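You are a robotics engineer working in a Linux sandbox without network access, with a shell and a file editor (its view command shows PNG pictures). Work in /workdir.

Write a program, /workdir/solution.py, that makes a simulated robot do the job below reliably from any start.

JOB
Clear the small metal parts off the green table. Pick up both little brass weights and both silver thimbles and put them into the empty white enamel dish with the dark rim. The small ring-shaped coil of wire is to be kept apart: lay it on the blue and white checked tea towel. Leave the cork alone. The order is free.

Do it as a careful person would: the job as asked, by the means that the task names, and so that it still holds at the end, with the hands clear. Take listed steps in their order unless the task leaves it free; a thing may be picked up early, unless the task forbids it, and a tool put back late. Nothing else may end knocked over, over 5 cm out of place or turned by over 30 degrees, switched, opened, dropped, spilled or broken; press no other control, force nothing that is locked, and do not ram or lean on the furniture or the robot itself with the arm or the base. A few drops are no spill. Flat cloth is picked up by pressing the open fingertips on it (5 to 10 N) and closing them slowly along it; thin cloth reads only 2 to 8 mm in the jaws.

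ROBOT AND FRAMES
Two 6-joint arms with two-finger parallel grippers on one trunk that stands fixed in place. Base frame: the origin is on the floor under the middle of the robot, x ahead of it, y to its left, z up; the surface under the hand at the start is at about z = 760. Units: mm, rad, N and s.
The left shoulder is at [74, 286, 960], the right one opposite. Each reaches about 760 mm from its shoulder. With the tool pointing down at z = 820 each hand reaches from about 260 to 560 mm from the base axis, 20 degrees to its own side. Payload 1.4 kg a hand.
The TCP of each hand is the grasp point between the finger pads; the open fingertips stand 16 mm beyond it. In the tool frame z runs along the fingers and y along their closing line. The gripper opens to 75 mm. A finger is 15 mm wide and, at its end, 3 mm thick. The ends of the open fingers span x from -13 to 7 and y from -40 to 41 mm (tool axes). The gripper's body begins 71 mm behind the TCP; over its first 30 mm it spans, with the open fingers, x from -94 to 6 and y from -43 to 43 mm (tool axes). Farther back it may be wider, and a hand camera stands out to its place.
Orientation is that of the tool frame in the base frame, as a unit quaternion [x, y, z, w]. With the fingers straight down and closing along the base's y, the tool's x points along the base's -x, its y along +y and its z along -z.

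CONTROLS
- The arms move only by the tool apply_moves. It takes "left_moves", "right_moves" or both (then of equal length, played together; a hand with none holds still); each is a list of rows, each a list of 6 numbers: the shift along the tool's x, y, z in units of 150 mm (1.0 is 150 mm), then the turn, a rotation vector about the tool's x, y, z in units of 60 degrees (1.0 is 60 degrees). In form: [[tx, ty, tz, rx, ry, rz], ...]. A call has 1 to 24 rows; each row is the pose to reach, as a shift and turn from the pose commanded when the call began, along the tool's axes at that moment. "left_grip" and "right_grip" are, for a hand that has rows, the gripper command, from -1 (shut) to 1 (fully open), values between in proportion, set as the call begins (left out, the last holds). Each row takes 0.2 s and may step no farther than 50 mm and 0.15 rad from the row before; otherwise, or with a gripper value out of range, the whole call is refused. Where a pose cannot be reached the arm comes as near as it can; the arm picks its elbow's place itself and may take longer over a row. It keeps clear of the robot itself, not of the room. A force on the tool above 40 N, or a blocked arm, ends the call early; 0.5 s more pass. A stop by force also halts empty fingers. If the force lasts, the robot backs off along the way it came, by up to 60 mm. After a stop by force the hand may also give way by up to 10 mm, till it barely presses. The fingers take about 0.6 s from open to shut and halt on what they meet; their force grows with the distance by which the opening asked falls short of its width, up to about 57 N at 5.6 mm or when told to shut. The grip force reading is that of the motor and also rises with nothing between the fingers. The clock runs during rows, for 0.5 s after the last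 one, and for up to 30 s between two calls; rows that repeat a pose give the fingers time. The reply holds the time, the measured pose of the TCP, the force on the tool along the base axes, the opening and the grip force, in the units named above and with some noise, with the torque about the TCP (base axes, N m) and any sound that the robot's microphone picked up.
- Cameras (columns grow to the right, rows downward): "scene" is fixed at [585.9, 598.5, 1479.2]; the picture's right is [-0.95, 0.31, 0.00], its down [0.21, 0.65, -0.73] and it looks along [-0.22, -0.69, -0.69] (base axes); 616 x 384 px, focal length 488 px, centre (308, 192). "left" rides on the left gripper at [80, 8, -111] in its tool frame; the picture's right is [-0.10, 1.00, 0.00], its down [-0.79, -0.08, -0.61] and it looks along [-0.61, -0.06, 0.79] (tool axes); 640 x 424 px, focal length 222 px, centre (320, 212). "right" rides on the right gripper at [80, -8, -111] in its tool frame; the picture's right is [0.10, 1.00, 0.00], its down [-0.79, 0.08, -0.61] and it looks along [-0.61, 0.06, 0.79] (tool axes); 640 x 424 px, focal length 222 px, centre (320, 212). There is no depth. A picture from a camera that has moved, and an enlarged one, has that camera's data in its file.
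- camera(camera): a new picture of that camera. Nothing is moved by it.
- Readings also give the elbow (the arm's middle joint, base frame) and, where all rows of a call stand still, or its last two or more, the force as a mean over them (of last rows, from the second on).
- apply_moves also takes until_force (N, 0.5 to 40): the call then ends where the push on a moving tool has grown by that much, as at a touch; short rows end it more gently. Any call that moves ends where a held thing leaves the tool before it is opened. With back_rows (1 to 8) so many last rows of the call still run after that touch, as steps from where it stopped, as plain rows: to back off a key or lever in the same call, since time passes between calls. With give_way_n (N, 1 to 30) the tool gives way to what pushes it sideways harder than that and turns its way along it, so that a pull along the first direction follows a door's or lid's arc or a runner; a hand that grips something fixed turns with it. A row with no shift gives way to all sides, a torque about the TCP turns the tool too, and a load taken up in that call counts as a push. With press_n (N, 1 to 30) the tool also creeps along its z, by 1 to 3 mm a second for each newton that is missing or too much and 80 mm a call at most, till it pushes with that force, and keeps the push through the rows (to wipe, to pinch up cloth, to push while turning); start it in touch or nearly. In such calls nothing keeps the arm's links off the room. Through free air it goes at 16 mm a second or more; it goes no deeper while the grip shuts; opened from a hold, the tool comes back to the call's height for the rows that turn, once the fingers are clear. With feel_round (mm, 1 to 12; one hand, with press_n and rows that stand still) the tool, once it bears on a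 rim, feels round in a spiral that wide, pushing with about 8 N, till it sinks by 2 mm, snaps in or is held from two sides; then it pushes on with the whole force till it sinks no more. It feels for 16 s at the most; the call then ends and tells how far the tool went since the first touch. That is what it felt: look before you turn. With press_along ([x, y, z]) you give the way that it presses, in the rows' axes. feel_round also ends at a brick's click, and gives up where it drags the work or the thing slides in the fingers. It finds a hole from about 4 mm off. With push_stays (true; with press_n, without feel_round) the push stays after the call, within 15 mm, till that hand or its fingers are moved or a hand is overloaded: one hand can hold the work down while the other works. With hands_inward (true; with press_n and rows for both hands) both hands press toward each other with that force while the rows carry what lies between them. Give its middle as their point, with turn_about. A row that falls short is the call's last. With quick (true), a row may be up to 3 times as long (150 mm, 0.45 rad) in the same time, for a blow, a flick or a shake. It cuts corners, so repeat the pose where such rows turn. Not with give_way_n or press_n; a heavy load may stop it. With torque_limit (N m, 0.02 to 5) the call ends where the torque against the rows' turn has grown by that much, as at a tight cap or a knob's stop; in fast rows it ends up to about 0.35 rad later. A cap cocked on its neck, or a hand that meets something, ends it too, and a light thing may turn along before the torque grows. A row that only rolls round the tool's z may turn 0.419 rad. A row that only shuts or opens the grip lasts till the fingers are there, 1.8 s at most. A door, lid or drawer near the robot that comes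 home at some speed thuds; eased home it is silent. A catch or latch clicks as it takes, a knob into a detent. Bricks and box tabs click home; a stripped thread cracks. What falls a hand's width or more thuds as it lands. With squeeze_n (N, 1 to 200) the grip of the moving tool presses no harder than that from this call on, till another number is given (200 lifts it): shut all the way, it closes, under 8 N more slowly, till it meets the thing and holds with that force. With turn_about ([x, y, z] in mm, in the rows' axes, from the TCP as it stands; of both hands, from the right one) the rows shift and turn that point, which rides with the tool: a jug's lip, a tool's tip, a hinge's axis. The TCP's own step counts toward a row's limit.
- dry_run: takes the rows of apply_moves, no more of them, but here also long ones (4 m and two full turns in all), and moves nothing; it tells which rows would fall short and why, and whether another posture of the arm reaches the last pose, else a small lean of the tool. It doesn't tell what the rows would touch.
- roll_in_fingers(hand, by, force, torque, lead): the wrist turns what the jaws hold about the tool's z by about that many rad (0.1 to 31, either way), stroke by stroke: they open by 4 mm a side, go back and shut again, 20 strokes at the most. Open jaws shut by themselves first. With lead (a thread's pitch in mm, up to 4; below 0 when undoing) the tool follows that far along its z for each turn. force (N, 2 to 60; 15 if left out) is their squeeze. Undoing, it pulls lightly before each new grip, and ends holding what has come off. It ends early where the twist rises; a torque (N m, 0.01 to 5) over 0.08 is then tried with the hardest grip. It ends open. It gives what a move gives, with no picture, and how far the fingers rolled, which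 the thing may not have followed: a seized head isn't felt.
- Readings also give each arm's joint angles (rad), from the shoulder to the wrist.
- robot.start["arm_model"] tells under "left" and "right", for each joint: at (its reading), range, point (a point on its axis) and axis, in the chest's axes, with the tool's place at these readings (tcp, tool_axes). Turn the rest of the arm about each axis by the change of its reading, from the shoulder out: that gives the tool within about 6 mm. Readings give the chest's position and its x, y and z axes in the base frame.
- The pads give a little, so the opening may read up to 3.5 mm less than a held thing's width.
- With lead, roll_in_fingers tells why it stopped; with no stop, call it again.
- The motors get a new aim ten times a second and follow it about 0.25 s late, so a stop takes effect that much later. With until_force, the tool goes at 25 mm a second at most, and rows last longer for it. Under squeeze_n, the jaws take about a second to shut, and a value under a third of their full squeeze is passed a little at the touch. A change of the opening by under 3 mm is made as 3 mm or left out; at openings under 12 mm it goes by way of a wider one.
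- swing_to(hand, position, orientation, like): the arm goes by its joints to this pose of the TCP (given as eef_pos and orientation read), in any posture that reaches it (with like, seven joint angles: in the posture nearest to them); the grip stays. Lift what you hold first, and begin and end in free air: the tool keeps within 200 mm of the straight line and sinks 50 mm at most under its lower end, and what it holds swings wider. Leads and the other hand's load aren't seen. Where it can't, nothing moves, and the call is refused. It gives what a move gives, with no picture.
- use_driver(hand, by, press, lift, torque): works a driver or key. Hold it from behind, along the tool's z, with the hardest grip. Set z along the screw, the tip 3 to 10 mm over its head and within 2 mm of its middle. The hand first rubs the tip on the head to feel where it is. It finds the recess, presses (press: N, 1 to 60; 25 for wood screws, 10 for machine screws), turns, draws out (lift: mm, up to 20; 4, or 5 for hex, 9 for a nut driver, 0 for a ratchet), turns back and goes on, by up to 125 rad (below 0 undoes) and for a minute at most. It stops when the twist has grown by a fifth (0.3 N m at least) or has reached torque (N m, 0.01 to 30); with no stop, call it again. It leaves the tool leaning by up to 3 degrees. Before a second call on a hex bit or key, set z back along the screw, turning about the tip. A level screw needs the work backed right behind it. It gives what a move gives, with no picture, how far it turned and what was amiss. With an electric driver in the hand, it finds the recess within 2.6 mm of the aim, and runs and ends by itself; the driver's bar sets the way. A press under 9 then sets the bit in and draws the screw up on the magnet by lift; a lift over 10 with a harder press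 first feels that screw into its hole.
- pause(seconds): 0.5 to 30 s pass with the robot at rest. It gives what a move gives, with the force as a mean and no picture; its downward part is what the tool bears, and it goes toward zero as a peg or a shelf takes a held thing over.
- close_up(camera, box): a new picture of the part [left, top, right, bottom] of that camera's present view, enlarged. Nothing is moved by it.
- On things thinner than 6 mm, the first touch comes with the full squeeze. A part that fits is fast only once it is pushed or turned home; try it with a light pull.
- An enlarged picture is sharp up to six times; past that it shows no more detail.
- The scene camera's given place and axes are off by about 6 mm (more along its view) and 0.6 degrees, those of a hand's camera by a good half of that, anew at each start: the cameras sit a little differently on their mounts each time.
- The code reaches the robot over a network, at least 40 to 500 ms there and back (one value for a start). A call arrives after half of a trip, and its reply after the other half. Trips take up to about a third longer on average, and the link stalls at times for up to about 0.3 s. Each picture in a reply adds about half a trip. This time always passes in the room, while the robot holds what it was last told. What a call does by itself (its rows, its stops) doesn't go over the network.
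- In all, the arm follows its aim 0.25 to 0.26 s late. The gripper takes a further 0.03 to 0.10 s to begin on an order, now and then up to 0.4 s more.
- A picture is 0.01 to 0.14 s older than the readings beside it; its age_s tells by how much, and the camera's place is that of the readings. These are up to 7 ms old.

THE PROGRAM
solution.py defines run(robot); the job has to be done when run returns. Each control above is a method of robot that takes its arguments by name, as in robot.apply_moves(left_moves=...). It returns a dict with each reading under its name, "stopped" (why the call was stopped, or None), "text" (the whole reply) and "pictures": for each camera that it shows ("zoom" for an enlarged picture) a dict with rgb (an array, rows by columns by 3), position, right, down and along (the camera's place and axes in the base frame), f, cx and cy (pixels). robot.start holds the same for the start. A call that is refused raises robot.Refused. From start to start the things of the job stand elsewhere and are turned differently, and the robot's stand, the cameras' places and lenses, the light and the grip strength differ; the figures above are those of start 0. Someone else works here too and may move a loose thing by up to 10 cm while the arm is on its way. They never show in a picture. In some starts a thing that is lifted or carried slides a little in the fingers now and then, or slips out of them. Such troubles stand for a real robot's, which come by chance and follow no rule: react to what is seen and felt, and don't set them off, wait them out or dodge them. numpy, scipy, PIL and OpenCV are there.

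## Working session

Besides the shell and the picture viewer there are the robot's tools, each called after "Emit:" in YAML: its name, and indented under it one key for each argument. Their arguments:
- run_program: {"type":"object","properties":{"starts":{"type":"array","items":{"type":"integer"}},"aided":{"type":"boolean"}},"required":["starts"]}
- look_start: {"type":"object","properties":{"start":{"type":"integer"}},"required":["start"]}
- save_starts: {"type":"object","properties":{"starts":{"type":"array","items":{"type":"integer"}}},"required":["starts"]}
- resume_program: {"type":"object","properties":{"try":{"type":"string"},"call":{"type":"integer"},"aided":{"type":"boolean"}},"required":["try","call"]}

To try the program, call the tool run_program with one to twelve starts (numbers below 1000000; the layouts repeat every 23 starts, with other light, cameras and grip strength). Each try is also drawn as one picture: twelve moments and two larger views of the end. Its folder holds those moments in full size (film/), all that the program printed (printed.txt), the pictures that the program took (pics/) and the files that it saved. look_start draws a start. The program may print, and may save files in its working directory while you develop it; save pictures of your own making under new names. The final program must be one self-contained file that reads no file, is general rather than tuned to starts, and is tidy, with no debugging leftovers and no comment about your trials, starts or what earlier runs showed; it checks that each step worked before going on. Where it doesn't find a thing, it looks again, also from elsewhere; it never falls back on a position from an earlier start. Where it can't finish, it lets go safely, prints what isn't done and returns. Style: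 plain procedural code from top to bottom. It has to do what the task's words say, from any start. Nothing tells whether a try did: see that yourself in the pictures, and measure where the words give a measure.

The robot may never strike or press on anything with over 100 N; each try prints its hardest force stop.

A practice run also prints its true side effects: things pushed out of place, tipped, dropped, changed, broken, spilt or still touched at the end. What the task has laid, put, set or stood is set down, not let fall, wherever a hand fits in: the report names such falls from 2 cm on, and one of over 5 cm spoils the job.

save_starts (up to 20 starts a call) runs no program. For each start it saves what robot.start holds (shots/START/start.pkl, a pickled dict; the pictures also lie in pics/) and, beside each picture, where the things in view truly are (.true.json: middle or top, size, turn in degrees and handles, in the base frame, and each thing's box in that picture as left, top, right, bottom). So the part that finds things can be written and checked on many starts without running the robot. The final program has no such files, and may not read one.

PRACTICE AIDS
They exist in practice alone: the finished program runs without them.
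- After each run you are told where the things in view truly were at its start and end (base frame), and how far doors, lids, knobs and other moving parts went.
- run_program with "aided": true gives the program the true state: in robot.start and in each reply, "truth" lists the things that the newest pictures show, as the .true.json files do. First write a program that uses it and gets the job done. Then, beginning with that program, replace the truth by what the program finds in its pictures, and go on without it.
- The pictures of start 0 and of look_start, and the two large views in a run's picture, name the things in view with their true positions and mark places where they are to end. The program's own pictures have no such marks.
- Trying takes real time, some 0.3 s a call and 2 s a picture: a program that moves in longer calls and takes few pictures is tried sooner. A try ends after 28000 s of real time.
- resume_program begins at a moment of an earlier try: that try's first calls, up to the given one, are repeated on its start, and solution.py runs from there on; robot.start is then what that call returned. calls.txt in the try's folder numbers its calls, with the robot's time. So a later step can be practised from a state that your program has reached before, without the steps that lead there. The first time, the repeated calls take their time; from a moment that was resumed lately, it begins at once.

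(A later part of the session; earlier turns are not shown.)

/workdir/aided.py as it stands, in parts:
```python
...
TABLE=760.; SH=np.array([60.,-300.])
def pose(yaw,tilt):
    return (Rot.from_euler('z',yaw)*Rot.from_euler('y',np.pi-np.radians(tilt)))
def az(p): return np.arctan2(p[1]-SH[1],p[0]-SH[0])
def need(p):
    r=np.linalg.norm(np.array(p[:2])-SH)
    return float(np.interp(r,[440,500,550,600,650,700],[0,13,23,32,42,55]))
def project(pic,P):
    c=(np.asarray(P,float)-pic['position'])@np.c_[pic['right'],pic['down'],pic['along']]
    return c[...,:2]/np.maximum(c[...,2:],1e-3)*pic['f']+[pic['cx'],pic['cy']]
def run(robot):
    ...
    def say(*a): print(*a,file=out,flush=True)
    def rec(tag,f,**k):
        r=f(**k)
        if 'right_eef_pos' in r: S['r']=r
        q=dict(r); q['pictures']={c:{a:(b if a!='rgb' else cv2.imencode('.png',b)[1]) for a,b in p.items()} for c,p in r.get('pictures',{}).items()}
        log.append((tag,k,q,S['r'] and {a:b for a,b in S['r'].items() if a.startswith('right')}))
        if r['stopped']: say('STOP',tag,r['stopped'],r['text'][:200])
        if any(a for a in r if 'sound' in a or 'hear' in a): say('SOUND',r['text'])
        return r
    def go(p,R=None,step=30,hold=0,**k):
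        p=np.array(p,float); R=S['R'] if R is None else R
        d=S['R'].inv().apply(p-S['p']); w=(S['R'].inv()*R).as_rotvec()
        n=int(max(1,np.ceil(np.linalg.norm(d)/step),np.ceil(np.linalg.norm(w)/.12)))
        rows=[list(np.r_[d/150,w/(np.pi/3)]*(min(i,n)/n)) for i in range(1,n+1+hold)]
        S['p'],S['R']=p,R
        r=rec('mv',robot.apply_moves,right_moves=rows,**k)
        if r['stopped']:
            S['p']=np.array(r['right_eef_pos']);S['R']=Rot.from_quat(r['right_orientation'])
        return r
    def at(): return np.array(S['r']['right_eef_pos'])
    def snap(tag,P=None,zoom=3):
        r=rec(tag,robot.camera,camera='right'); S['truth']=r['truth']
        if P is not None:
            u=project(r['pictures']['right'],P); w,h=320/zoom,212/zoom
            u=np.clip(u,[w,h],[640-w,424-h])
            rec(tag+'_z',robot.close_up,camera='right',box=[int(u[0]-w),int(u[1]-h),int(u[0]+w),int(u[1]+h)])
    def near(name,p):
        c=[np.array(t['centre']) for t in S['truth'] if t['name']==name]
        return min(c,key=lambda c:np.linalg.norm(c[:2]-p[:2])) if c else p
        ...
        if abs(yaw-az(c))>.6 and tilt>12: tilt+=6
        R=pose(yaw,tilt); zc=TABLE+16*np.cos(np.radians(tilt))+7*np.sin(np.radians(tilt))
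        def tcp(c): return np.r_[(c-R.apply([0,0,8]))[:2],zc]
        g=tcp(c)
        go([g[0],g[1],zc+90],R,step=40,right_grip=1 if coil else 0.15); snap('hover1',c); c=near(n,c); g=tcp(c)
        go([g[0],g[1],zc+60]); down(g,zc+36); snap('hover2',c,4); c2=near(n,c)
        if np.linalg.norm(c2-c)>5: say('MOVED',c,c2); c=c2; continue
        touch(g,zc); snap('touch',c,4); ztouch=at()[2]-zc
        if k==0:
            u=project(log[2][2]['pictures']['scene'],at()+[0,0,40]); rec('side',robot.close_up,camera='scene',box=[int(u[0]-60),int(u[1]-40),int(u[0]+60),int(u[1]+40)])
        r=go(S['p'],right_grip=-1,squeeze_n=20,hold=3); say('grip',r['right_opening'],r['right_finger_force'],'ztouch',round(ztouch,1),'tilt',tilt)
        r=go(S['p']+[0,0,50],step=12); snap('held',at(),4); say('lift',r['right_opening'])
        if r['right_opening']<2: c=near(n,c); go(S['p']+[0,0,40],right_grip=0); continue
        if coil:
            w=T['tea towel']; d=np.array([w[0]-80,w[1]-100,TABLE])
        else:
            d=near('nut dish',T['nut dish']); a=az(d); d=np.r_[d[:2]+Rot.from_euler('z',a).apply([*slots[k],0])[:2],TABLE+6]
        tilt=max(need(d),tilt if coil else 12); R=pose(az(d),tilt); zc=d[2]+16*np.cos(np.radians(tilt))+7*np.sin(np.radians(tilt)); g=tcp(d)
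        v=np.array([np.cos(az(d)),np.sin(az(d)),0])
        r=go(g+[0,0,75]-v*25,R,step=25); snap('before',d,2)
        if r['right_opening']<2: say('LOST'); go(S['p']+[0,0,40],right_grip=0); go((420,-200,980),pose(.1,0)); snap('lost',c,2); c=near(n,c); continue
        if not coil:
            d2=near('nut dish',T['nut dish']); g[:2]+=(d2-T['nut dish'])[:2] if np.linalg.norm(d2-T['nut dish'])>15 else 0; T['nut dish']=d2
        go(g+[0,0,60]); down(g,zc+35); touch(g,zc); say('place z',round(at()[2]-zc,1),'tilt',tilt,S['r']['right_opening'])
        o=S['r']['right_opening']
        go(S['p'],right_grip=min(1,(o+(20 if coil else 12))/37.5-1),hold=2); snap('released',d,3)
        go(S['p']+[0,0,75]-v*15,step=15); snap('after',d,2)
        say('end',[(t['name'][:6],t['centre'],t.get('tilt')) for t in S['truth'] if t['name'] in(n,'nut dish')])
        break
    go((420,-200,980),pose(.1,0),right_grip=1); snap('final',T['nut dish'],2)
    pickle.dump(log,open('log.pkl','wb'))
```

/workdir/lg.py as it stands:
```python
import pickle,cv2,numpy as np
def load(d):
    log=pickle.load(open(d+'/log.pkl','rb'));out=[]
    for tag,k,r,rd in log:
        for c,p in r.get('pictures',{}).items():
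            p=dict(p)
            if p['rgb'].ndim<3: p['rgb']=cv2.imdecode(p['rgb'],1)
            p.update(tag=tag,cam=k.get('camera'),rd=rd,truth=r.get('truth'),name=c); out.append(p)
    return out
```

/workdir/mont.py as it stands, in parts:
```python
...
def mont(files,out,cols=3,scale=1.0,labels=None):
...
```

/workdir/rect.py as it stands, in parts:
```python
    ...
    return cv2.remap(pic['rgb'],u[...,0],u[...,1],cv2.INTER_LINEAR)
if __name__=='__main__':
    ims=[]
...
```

View /workdir/my/s1.png

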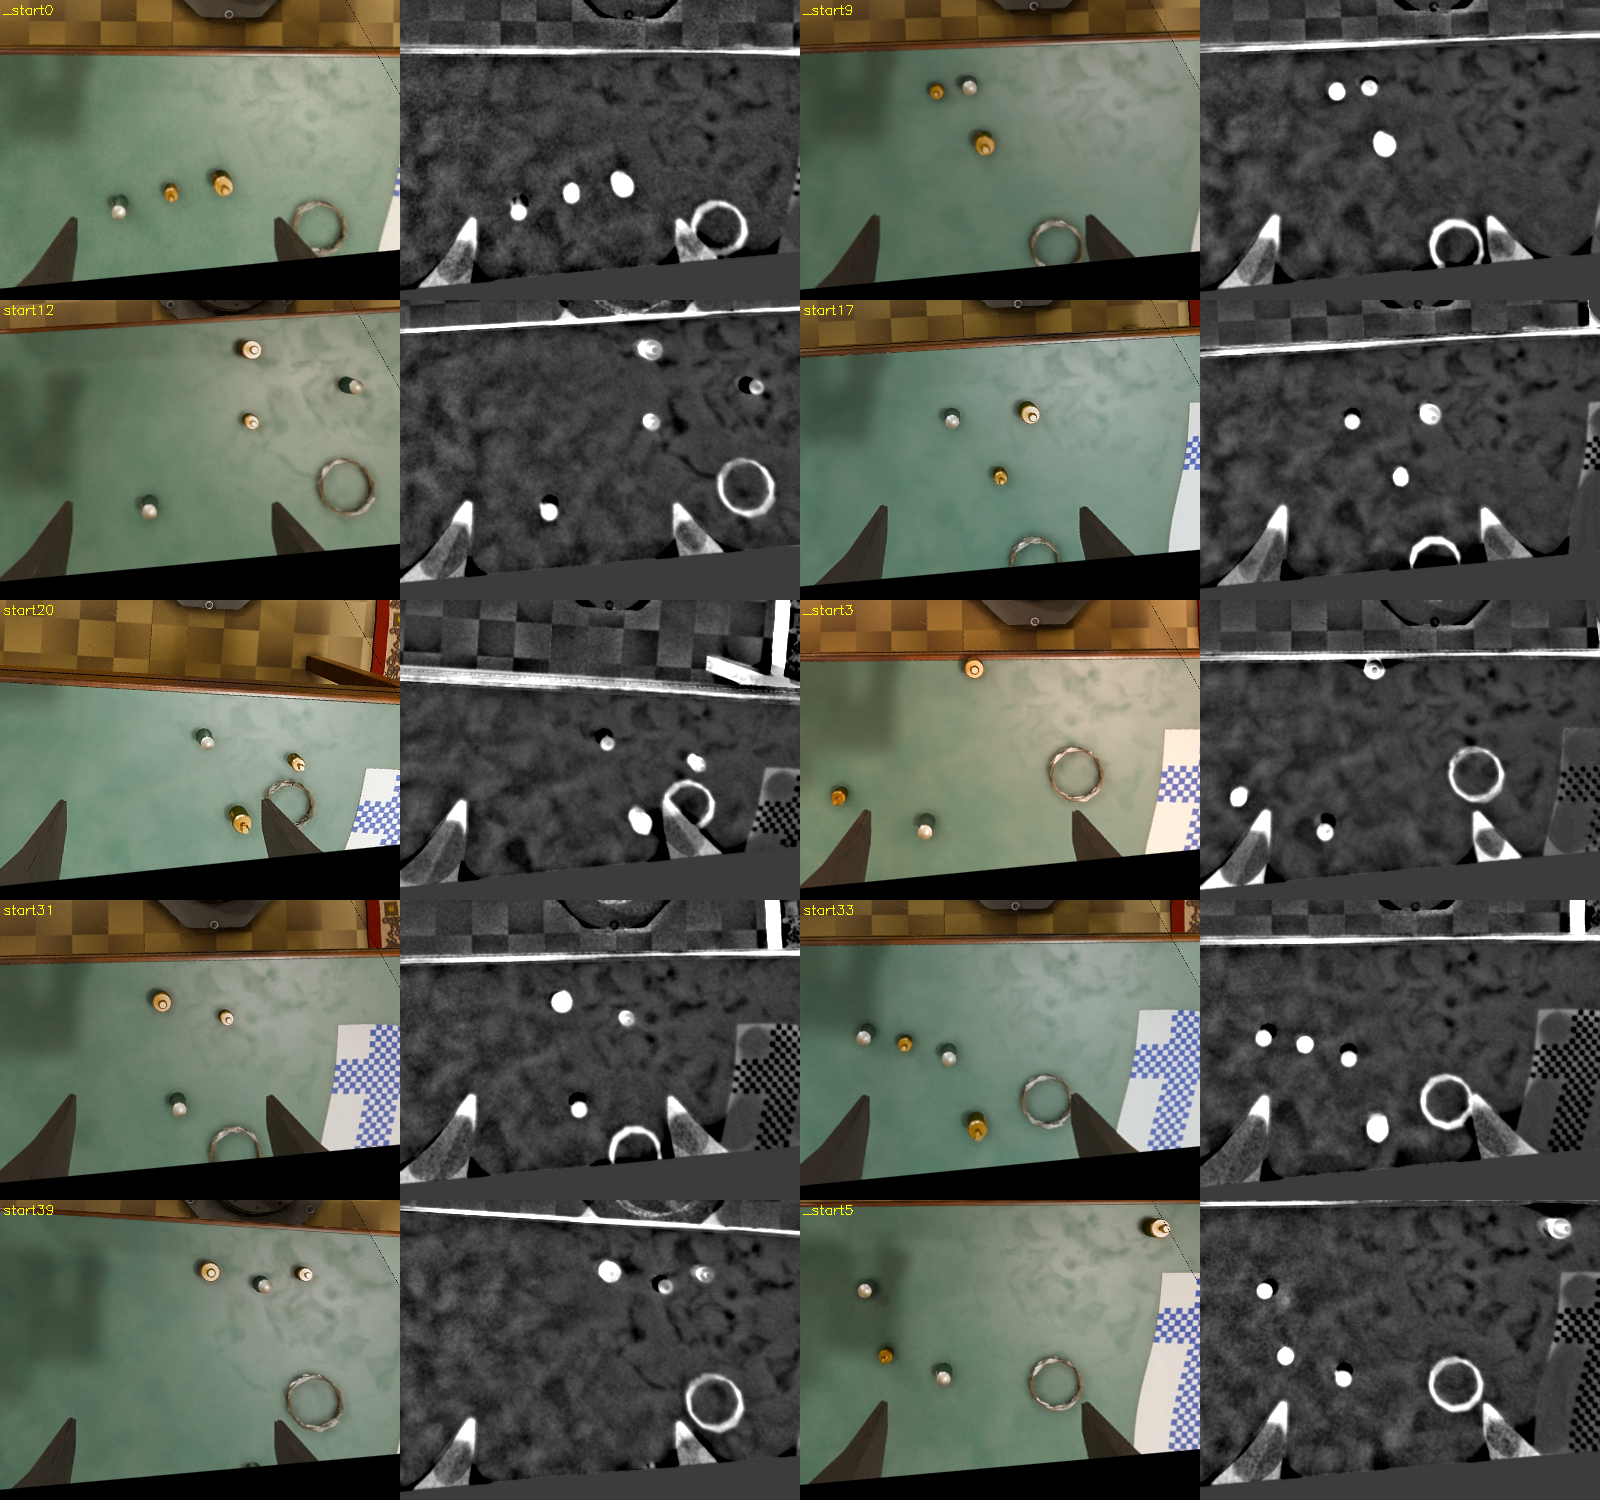

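```bash
cd /workdir; python3 - <<'E'
from lg import *; from mont import mont
P=load('runs/006_start0')
for p in P:
    for t in p['truth'] or []:
        if t['name'] in('cork','coffee pot','saucer') and p['tag']=='final': print(t)
s=open('aided.py').read()
i=s.index("        if coil:\n            w=T")
j=s.index("    go((420,-200,980),pose(.1,0),right_grip=1)")
new='''        if k==0:
            go((400,-150,900),pose(0,0)); 
            rec('swingL',robot.swing_to,hand='left',position=[420,110,900],orientation=list((Rot.from_euler('z',-np.pi/2)*Rot.from_euler('y',np.pi-.9)).as_quat()))
            r=rec('fingers',robot.camera,camera='left'); u=project(r['pictures']['left'],at()+[20,0,30]); rec('fingers_z',robot.close_up,camera='left',box=[int(u[0]-80),int(u[1]-53),int(u[0]+80),int(u[1]+53)])
            rec('swingL',robot.swing_to,hand='left',position=[200,480,1000],orientation=list(pose(0.9,0).as_quat()))
        d=np.array([c[0]+(40 if c[0]<400 else -20),c[1],TABLE+45]) if k else np.array([480,-330,TABLE+45.])
        go(d+[0,0,30],pose(az(d),tilt)); go(d,pose(az(d),tilt)*Rot.from_euler('x',0.85*(-1)**k)*Rot.from_euler('y',0.2*(k%3-1)))
        go(S['p'],right_grip=0.2,hold=3); go(d+[0,0,60],pose(az(d),tilt)); snap('drop',d,2); c=near(n,d)
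        say('dropped',d,[(t['name'][:6],t['centre'],t.get('tilt')) for t in S['truth'] if t['name']==n])
        for dy,tl in((0,10),(.9,10),(-.8,22)):
            R=pose(az(c)+dy,max(tl,need(c))); g=np.r_[c[:2],776]
            go(g+[0,0,85],R); snap('hover1',c); go(g+[0,0,36],R); snap('hover2',c,4); go(g+[0,0,60])
        break
    for p,y,t in [((290,-220,1000),0,0),((420,-200,980),0.1,0),((520,-170,970),0.2,18)]:
        go(p,pose(y,t),step=45); snap('survey')
        for b in [[0,0,320,212],[160,0,480,212],[320,0,640,212]]: rec('survey_z',robot.close_up,camera='right',box=b)
'''
open('solution.py','w').write(s[:i]+new+s[j:])
E
```

```text
{'name': 'coffee pot', 'centre': [728.0, -350.0, 810.0], 'size': [190.0, 72.0, 100.0], 'yaw': -10.0, 'tilt': 0, 'foot_top_z': [760.0, 860.0]}
{'name': 'saucer', 'centre': [580.0, -450.0, 769.0], 'size': [116.0, 110.0, 19.0], 'yaw': -103.0, 'tilt': 0, 'foot_top_z': [760.0, 779.0]}
{'name': 'cork', 'centre': [780.0, -100.0, 777.0], 'size': [24.0, 24.0, 34.0], 'yaw': -90.0, 'tilt': 0, 'foot_top_z': [760.0, 794.0]}
{'name': 'coffee pot', 'centre': [858.0, -220.0, 816.0], 'size': [200.0, 82.0, 112.0], 'yaw': 10.0, 'tilt': 0, 'foot_top_z': [760.0, 872.0]}
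```

Emit:
run_program:
  starts: [4,22]
  aided: true

```text
start 4: the program ran to its end; ended at 222 s after 272 calls; force stops 0; side effects: wire was dropped, not set down; coil of wire was let fall 18 cm into its place; picture: runs/008_start4/film.png
truly, at the start (base frame, mm): coil of wire middle [478.0, -55.0, 765.0], turned -101.0 degrees; tea towel middle [499.0, 209.0, 761.0], its own corners [[375.0, 445.0, 761.0], [326.0, 25.0, 761.0], [617.0, -18.0, 767.0], [668.0, 399.0, 761.0]], 100% lying open; thimble middle [424.0, -261.0, 770.0], turned 44.0 degrees; nut dish middle [616.0, -133.0, 781.0], turned -17.0 degrees; thimble middle [365.0, -186.0, 770.0], turned 16.0 degrees; fifty gram weight middle [360.0, -101.0, 773.0], turned -45.0 degrees; twenty gram weight middle [486.0, -196.0, 770.0], turned 38.0 degrees; coffee cup middle [575.0, -459.0, 790.0], turned -120.0 degrees; saucer middle [580.0, -450.0, 769.0], turned -103.0 degrees; coffee pot middle [728.0, -350.0, 810.0], turned -10.0 degrees; coffee cup middle [575.0, -599.0, 790.0], turned -120.0 degrees
truly, at the end (base frame, mm): coil of wire middle [541.0, -210.0, 765.0], turned 158.0 degrees; tea towel middle [499.0, 209.0, 761.0], its own corners [[375.0, 445.0, 761.0], [326.0, 25.0, 761.0], [617.0, -18.0, 767.0], [668.0, 399.0, 761.0]], 100% lying open; thimble middle [407.0, -209.0, 770.0], turned 61.0 degrees; nut dish middle [616.0, -133.0, 781.0], turned -17.0 degrees; thimble middle [429.0, -190.0, 770.0], turned 2.0 degrees; fifty gram weight middle [412.0, -66.0, 770.0], turned -40.0 degrees; twenty gram weight middle [486.0, -342.0, 770.0], turned 7.0 degrees; coffee pot middle [728.0, -350.0, 810.0], turned -10.0 degrees; coffee cup middle [575.0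, -459.0, 790.0], turned -120.0 degrees; saucer middle [580.0, -450.0, 769.0], turned -103.0 degrees; cork middle [780.0, -100.0, 777.0], turned -90.0 degrees; coffee pot middle [858.0, -220.0, 816.0], turned 10.0 degrees

start 22: the program ran to its end; ended at 218 s after 286 calls; force stops 0; side effects: wire was dropped, not set down; coil of wire was let fall 20 cm into its place; picture: runs/008_start22/film.png
truly, at the start (base frame, mm): coil of wire middle [501.0, -86.0, 765.0], turned 9.0 degrees; tea towel middle [499.0, 209.0, 761.0], its own corners [[375.0, 445.0, 761.0], [326.0, 25.0, 761.0], [617.0, -18.0, 767.0], [668.0, 399.0, 761.0]], 100% lying open; thimble middle [359.0, -183.0, 770.0], turned 172.0 degrees; nut dish middle [642.0, -112.0, 781.0], turned 76.0 degrees; thimble middle [439.0, -253.0, 770.0], turned -11.0 degrees; fifty gram weight middle [347.0, -70.0, 773.0], turned -138.0 degrees; twenty gram weight middle [405.0, -141.0, 770.0], turned -85.0 degrees
truly, at the end (base frame, mm): coil of wire middle [513.0, -171.0, 765.0], turned -8.0 degrees; tea towel middle [499.0, 209.0, 761.0], its own corners [[375.0, 445.0, 761.0], [326.0, 25.0, 761.0], [617.0, -18.0, 767.0], [668.0, 399.0, 761.0]], 100% lying open; thimble middle [361.0, -218.0, 768.0], turned 127.0 degrees; nut dish middle [642.0, -112.0, 781.0], turned 76.0 degrees; thimble middle [513.0, -387.0, 771.0], turned 111.0 degrees; fifty gram weight middle [357.0, -61.0, 770.0], turned -56.0 degrees; twenty gram weight middle [391.0, -121.0, 767.0], turned -82.0 degrees; coffee pot middle [728.0, -350.0, 810.0], turned -10.0 degrees; coffee cup middle [575.0, -459.0, 790.0], turned -120.0 degrees; saucer middle [580.0, -450.0, 769.0], turned -103.0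 degrees; cork middle [780.0, -100.0, 777.0], turned -90.0 degrees; coffee pot middle [858.0, -220.0, 816.0], turned 10.0 degrees
```

```bash
cd /workdir; grep -h dropped runs/008*/notes.txt | cut -c1-150; python3 - <<'E'
from lg import *; from mont import mont
A=load('runs/008_start4');B=load('runs/008_start22')
Q=[p for p in A if p['tag']=='fingers_z']+[p for p in B if p['tag']=='fingers_z']
mont([p['rgb'][...,::-1] for p in Q],'my/s2.png',2,1,[p['tag'] for p in Q])
Q=[p for p in B if p['tag']=='hover2_z']+[p for p in A if p['tag']=='hover2_z'][12:16]
mont([p['rgb'][...,::-1] for p in Q],'my/s1.png',8,0.37,[p['tag'] for p in Q])
E
```

```text
dropped [ 480. -330.  805.] [('thimbl', [359.0, -183.0, 770.0], 0), ('thimbl', [513.0, -387.0, 771.0], 180)]
dropped [ 385. -141.  805.] [('twenty', [391.0, -121.0, 767.0], 90)]
dropped [ 399. -183.  805.] [('thimbl', [361.0, -218.0, 768.0], 96), ('thimbl', [513.0, -387.0, 771.0], 180)]
dropped [387. -70. 805.] [('fifty ', [357.0, -61.0, 770.0], 90)]
dropped [481. -86. 805.] [('coil o', [477.0, -82.0, 845.0], 1)]
dropped [ 480. -330.  805.] [('twenty', [486.0, -342.0, 770.0], 0)]
dropped [ 404. -261.  805.] [('thimbl', [408.0, -208.0, 770.0], 0), ('thimbl', [365.0, -186.0, 770.0], 0)]
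dropped [ 405. -186.  805.] [('thimbl', [407.0, -209.0, 770.0], 0), ('thimbl', [429.0, -190.0, 770.0], 0)]
dropped [ 400. -101.  805.] [('fifty ', [412.0, -66.0, 770.0], 90)]
dropped [458. -55. 805.] [('coil o', [459.0, -61.0, 837.0], 2)]
```

View /workdir/my/s1.png

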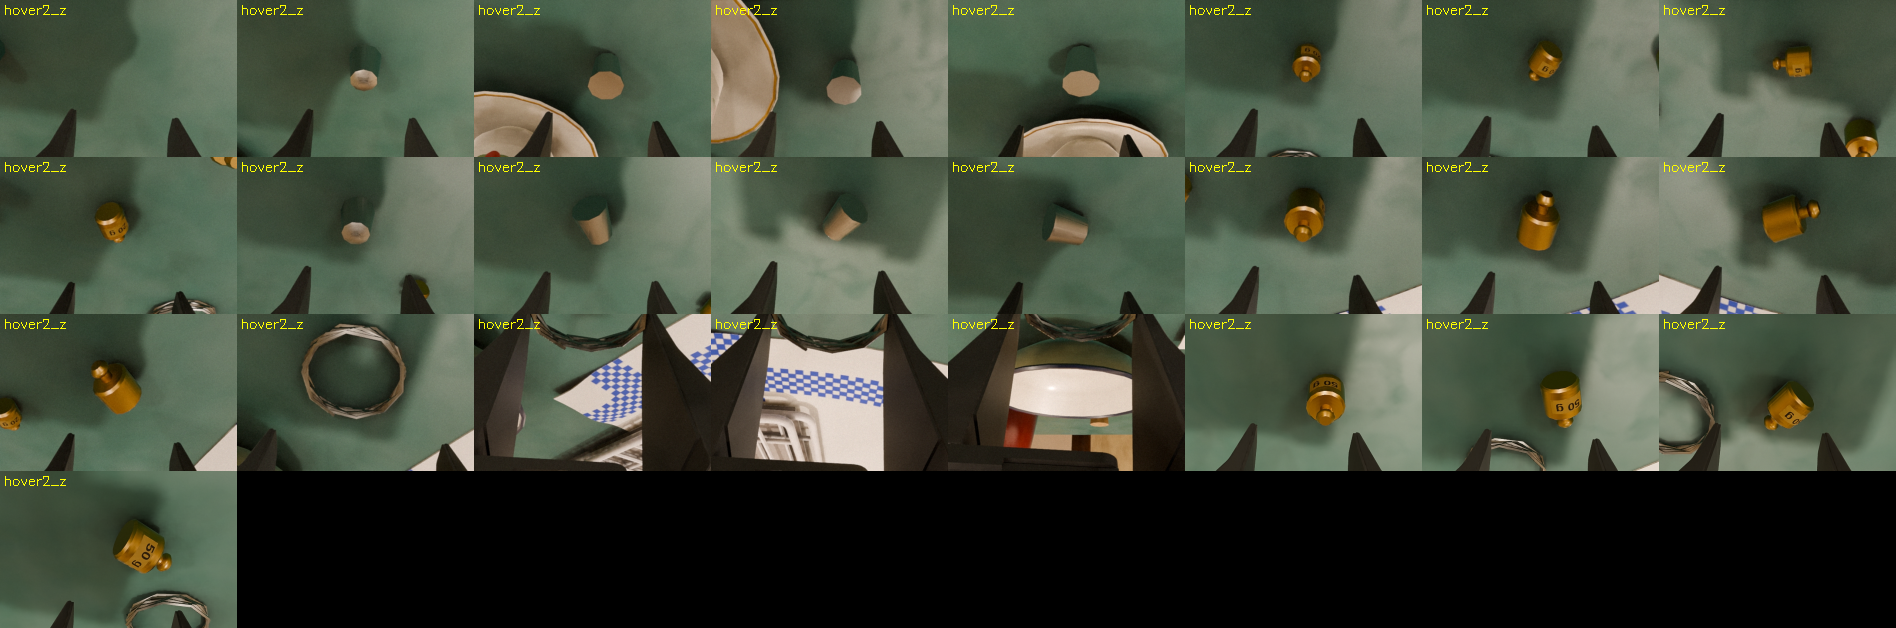

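View /workdir/my/s2.png

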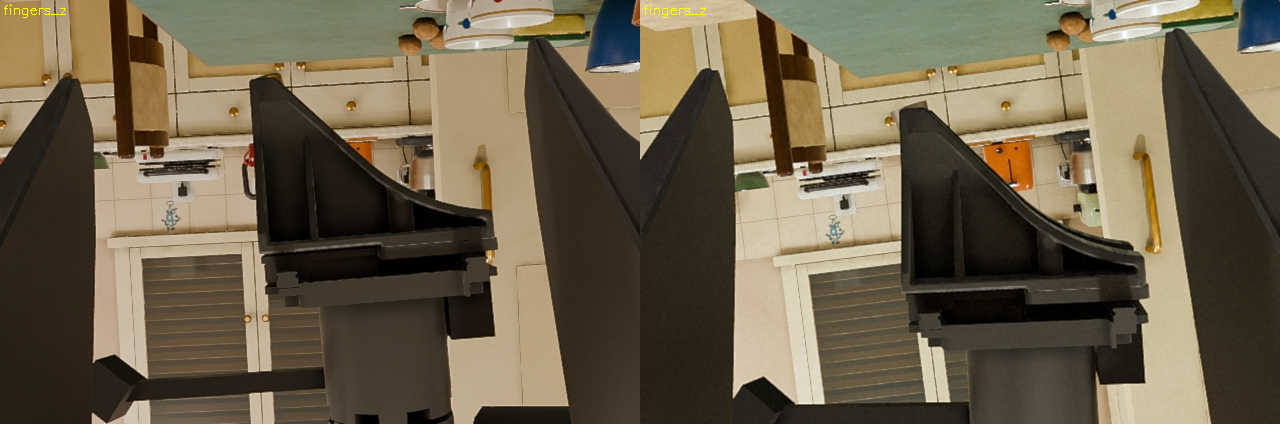

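```bash
cd /workdir; cat > vis.py <<'E'
import cv2
import numpy as np
from scipy.spatial.transform import Rotation

TABLE_Z = 760.0
# Round things as stacked pieces: (radius, height) of each piece's lower and upper end.
SHAPES = {
    "thimble": [((9.0, 0.0), (7.0, 19.5))],
    "small weight": [((7.2, 0.0), (7.2, 12.5)), ((2.8, 16.5), (2.8, 19.0))],
    "large weight": [((10.0, 0.0), (10.0, 17.0)), ((3.7, 22.5), (3.7, 25.5))],
    "cork": [((10.0, 0.0), (12.0, 34.0))],
    "coil": [((26.0, 4.0), (26.0, 6.0)), ((21.5, 5.0), (21.5, 7.0))],
}
# Cross sections of a finger: tool z, tool x of its far edge, thickness.
FINGER = [(16, -7, 3), (1, -18, 4), (-14, -33, 6), (-29, -52, 11), (-44, -94, 18), (-66, -94, 29)]
FINGER_FRONT = 7
ROUND = np.array([(np.cos(a), np.sin(a)) for a in np.linspace(0, 2 * np.pi, 20, endpoint=False)])

def project(pic, points):
    seen = (np.asarray(points, float) - pic["position"]) @ np.c_[pic["right"], pic["down"], pic["along"]]
    return seen[..., :2] / np.maximum(seen[..., 2:], 1.0) * pic["f"] + (pic["cx"], pic["cy"])

def finger_sections(opening, side):
    return np.array([[(x, side * (opening / 2 + y), z) for x in (far, FINGER_FRONT) for y in (0, thick)]
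                     for z, far, thick in FINGER], float)

def hand_mask(pic):
    mask = np.zeros(pic["rgb"].shape[:2], np.uint8)
    if "hand" in pic:
        position, turn, opening = pic["hand"]
        pieces = [[(x, y, z) for x in (-94, FINGER_FRONT) for y in (-70, 70) for z in (-56, -125)]]
        for side in (-1, 1):
            sections = finger_sections(opening, side)
            pieces += [np.vstack(pair) for pair in zip(sections, sections[1:])]
        for piece in pieces:
            outline = cv2.convexHull(project(pic, position + turn.apply(piece)).astype(np.int32))
            cv2.fillConvexPoly(mask, outline, 1)
            cv2.polylines(mask, [outline], True, 1, max(2, int(pic["f"] / 60)))
    return mask

def top_view(pic, centre, half, level, scale):
    corner = np.asarray(centre[:2], float) - half
    steps = np.arange(int(2 * half * scale) + 1) / scale
    x, y = np.meshgrid(corner[0] + steps, corner[1] + steps, indexing="ij")
    where = project(pic, np.dstack([x, y, np.full_like(x, level)])).astype(np.float32) - 0.5
    detail = pic["f"] / np.linalg.norm(np.r_[centre[:2], level] - pic["position"])
    rgb = cv2.GaussianBlur(pic["rgb"].astype(np.float32), (0, 0), max(0.5, 0.4 * detail / scale))
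    return {"rgb": cv2.remap(rgb, where, None, cv2.INTER_LINEAR, borderMode=cv2.BORDER_REPLICATE),
            "seen": cv2.remap(1 - hand_mask(pic), where, None, cv2.INTER_NEAREST) > 0,
            "corner": corner, "scale": scale, "level": level, "eye": pic["position"], "detail": detail}

def to_view(view, points):
    rays = np.asarray(points, float) - view["eye"]
    flat = view["eye"][:2] + rays[..., :2] * (view["level"] - view["eye"][2]) / rays[..., 2:]
    return (flat - view["corner"]) * view["scale"]

def from_view(view, cell, z):
    flat = view["corner"] + np.asarray(cell, float) / view["scale"]
    share = (z - view["eye"][2]) / (view["level"] - view["eye"][2])
    return np.r_[view["eye"][:2] + (flat - view["eye"][:2]) * share, z]

def blur(image, sigma):
    return cv2.GaussianBlur(image.astype(np.float32), (0, 0), sigma)

def edge_field(view):
    scale = view["scale"]
    light = blur(np.log(view["rgb"] + 20), 0.4 * scale)
    d_row, d_col = (scale * d for d in np.gradient(light, axis=(0, 1)))
    rr, cc, rc = (blur((a * b).sum(2), 0.6 * scale) for a, b in ((d_row, d_row), (d_col, d_col), (d_row, d_col)))
    grain = GK * np.percentile((rr + cc)[view["seen"]], 35) + GF
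    return np.dstack([rr - cc, 2 * rc]) * (view["seen"] / (rr + cc + grain))[..., None].astype(np.float32)
GK=6;GF=1e-4

def outlines(view, kind, foot, axis):
    pieces = SHAPES[kind]
    (low, _), (high, length) = pieces[0]
    middle = np.array(foot, float)
    middle[2] += abs(axis[2]) * length / 2 + (1 - abs(axis[2])) * (low + high) / 2
    across = np.linalg.svd([axis])[2][1:]
    lines = []
    for piece in pieces:
        rings = [to_view(view, middle + (h - length / 2) * axis + r * ROUND @ across) for r, h in piece]
        lines.append(cv2.convexHull(np.vstack(rings).astype(np.float32))[:, 0])
        if not lines[1:]:
            lines.append(rings[int(axis @ (view["eye"] - middle) > 0)])
    return lines

def match_outline(view, field, kind, foot, axis, reach):
    lines = outlines(view, kind, foot, np.array(axis, float))
    low = np.floor(np.vstack(lines).min(0)).astype(int) - 1
    size = np.ceil(np.vstack(lines).max(0)).astype(int) + 2 - low
    stamp = np.zeros((*size, 2), np.float32)
    for line in lines:
        ends = np.roll(line, 1, axis=0)
        angles = 2 * np.arctan2(*(ends - line).T[::-1])
        for a, b, angle in zip(np.rint(line - low).astype(int).tolist(), np.rint(ends - low).astype(int).tolist(), angles):
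            cv2.line(stamp, a[::-1], b[::-1], (-np.cos(angle), -np.sin(angle)))
    pad = int(reach * view["scale"])
    shift = np.float32([[1, 0, pad - low[1]], [0, 1, pad - low[0]]])
    patch = cv2.warpAffine(field, shift, (int(size[1]) + 2 * pad, int(size[0]) + 2 * pad), flags=cv2.INTER_NEAREST)
    scores = cv2.matchTemplate(patch, stamp, cv2.TM_CCORR) / stamp.any(2).sum()
    best = np.unravel_index(scores.argmax(), scores.shape)
    middle = np.array(foot) + (0, 0, 10)
    found = from_view(view, to_view(view, middle) + best - pad, middle[2]) - (0, 0, 10)
    return {"kind": kind, "at": found, "axis": np.array(axis, float), "score": float(scores.max())}

UP = (0, 0, 1)
def identify(view, field, foot, reach, kinds=("thimble", "small weight", "large weight", "cork")):
    fits = []
    for kind in kinds:
        axes = [UP, (0, 0, -1)] if kind == "thimble" else [UP]
        axes += [(c, s, 0) for c, s in ROUND]
        fits += [match_outline(view, field, kind, foot, axis, reach) for axis in axes]
    return max(fits, key=lambda fit: fit["score"] + 0.06 * fit["axis"][2].clip(0)),fits

def warm_excess(view):
    rgb = blur(view["rgb"], 0.6 * view["scale"]) + 8
    warm = np.log(rgb[..., 0] / rgb[..., 1])
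    coded = np.clip(warm * 200 + 128, 0, 255).astype(np.uint8)
    chequer = np.indices(coded.shape).sum(0) % 2 * 255
    ground = cv2.medianBlur(np.where(view["seen"], coded, chequer).astype(np.uint8), int(25 * view["scale"]) * 2 + 1)
    return warm, (ground - 128.0) / 200
E
cat > t1.py <<'E'
from lg import *; from mont import mont; from vis import *
import vis,glob,time
def hand(p):
    rd=p['rd']
    if p['cam']=='right': p['hand']=(np.array(rd['right_eef_pos']),Rotation.from_quat(rd['right_orientation']),rd['right_opening'])
    return p
NM={'thimble':'thimble','fifty gram weight':'large weight','twenty gram weight':'small weight','coil of wire':'coil','cork':'cork'}
def draw(view,fit,col=(0,0,255),im=None):
    if im is None: im=(view['rgb'][...,::-1]*np.where(view['seen'],1,.5)[...,None]).astype(np.uint8).copy()
    for l in outlines(view,fit['kind'],fit['at'],fit['axis']): cv2.polylines(im,[np.rint(l[:,::-1]).astype(np.int32)],True,col,1)
    return im
def cases(tags,dirs):
    for d in dirs:
        P=load(d)
        for i,p in enumerate(P):
            if p['tag'] in tags:
                hand(p); tr=[t for t in P[i-1]['truth'] if t['name'] in NM]
                if not tr: continue
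                t=min(tr,key=lambda t:np.linalg.norm(np.array(t['centre'][:2])-p['hand'][0][:2]))
                if np.linalg.norm(np.array(t['centre'][:2])-p['hand'][0][:2])<15 and t['centre'][2]<790: yield d,p,t
if __name__=='__main__':
    ims=[];lab=[];t0=time.time()
    for d,p,t in cases(('hover2_z',),sorted(glob.glob('runs/00[678]*'))):
        c=np.r_[t['centre'][:2],760.]
        v=top_view(p,c,45,770,2); F=edge_field(v)
        if NM[t['name']]=='coil': fit=match_outline(v,F,'coil',c,UP,20); fits=[fit]
        else: fit,fits=identify(v,F,c,20)
        oth=max([f['score'] for f in fits if f['kind']!=NM[t['name']]],default=0)
        ims.append(draw(v,fit)); lab.append(f"{'' if fit['kind']==NM[t['name']] else 'BAD'}{fit['kind'][:2]} {fit['score']:.2f}/{oth:.2f} {int(fit['axis'][2])} {t['tilt']}")
    print(len(ims),time.time()-t0)
    mont(ims,'my/s1.png',11,1,lab)
E
python3 t1.py
```

```text
Traceback (most recent call last):
  File "/workdir/t1.py", line 27, in <module>
    else: fit,fits=identify(v,F,c,20)
                   ~~~~~~~~^^^^^^^^^^
  File "/workdir/vis.py", line 113, in identify
    fits += [match_outline(view, field, kind, foot, axis, reach) for axis in axes]
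             ~~~~~~~~~~~~~^^^^^^^^^^^^^^^^^^^^^^^^^^^^^^^^^^^^^^
  File "/workdir/vis.py", line 97, in match_outline
    cv2.line(stamp, a[::-1], b[::-1], (-np.cos(angle), -np.sin(angle)))
    ~~~~~~~~^^^^^^^^^^^^^^^^^^^^^^^^^^^^^^^^^^^^^^^^^^^^^^^^^^^^^^^^^^^
cv2.error: OpenCV(4.12.0) :-1: error: (-5:Bad argument) in function 'line'
> Overload resolution failed:
>  - Scalar value for argument 'color' is not numeric
>  - Scalar value for argument 'color' is not numeric
```

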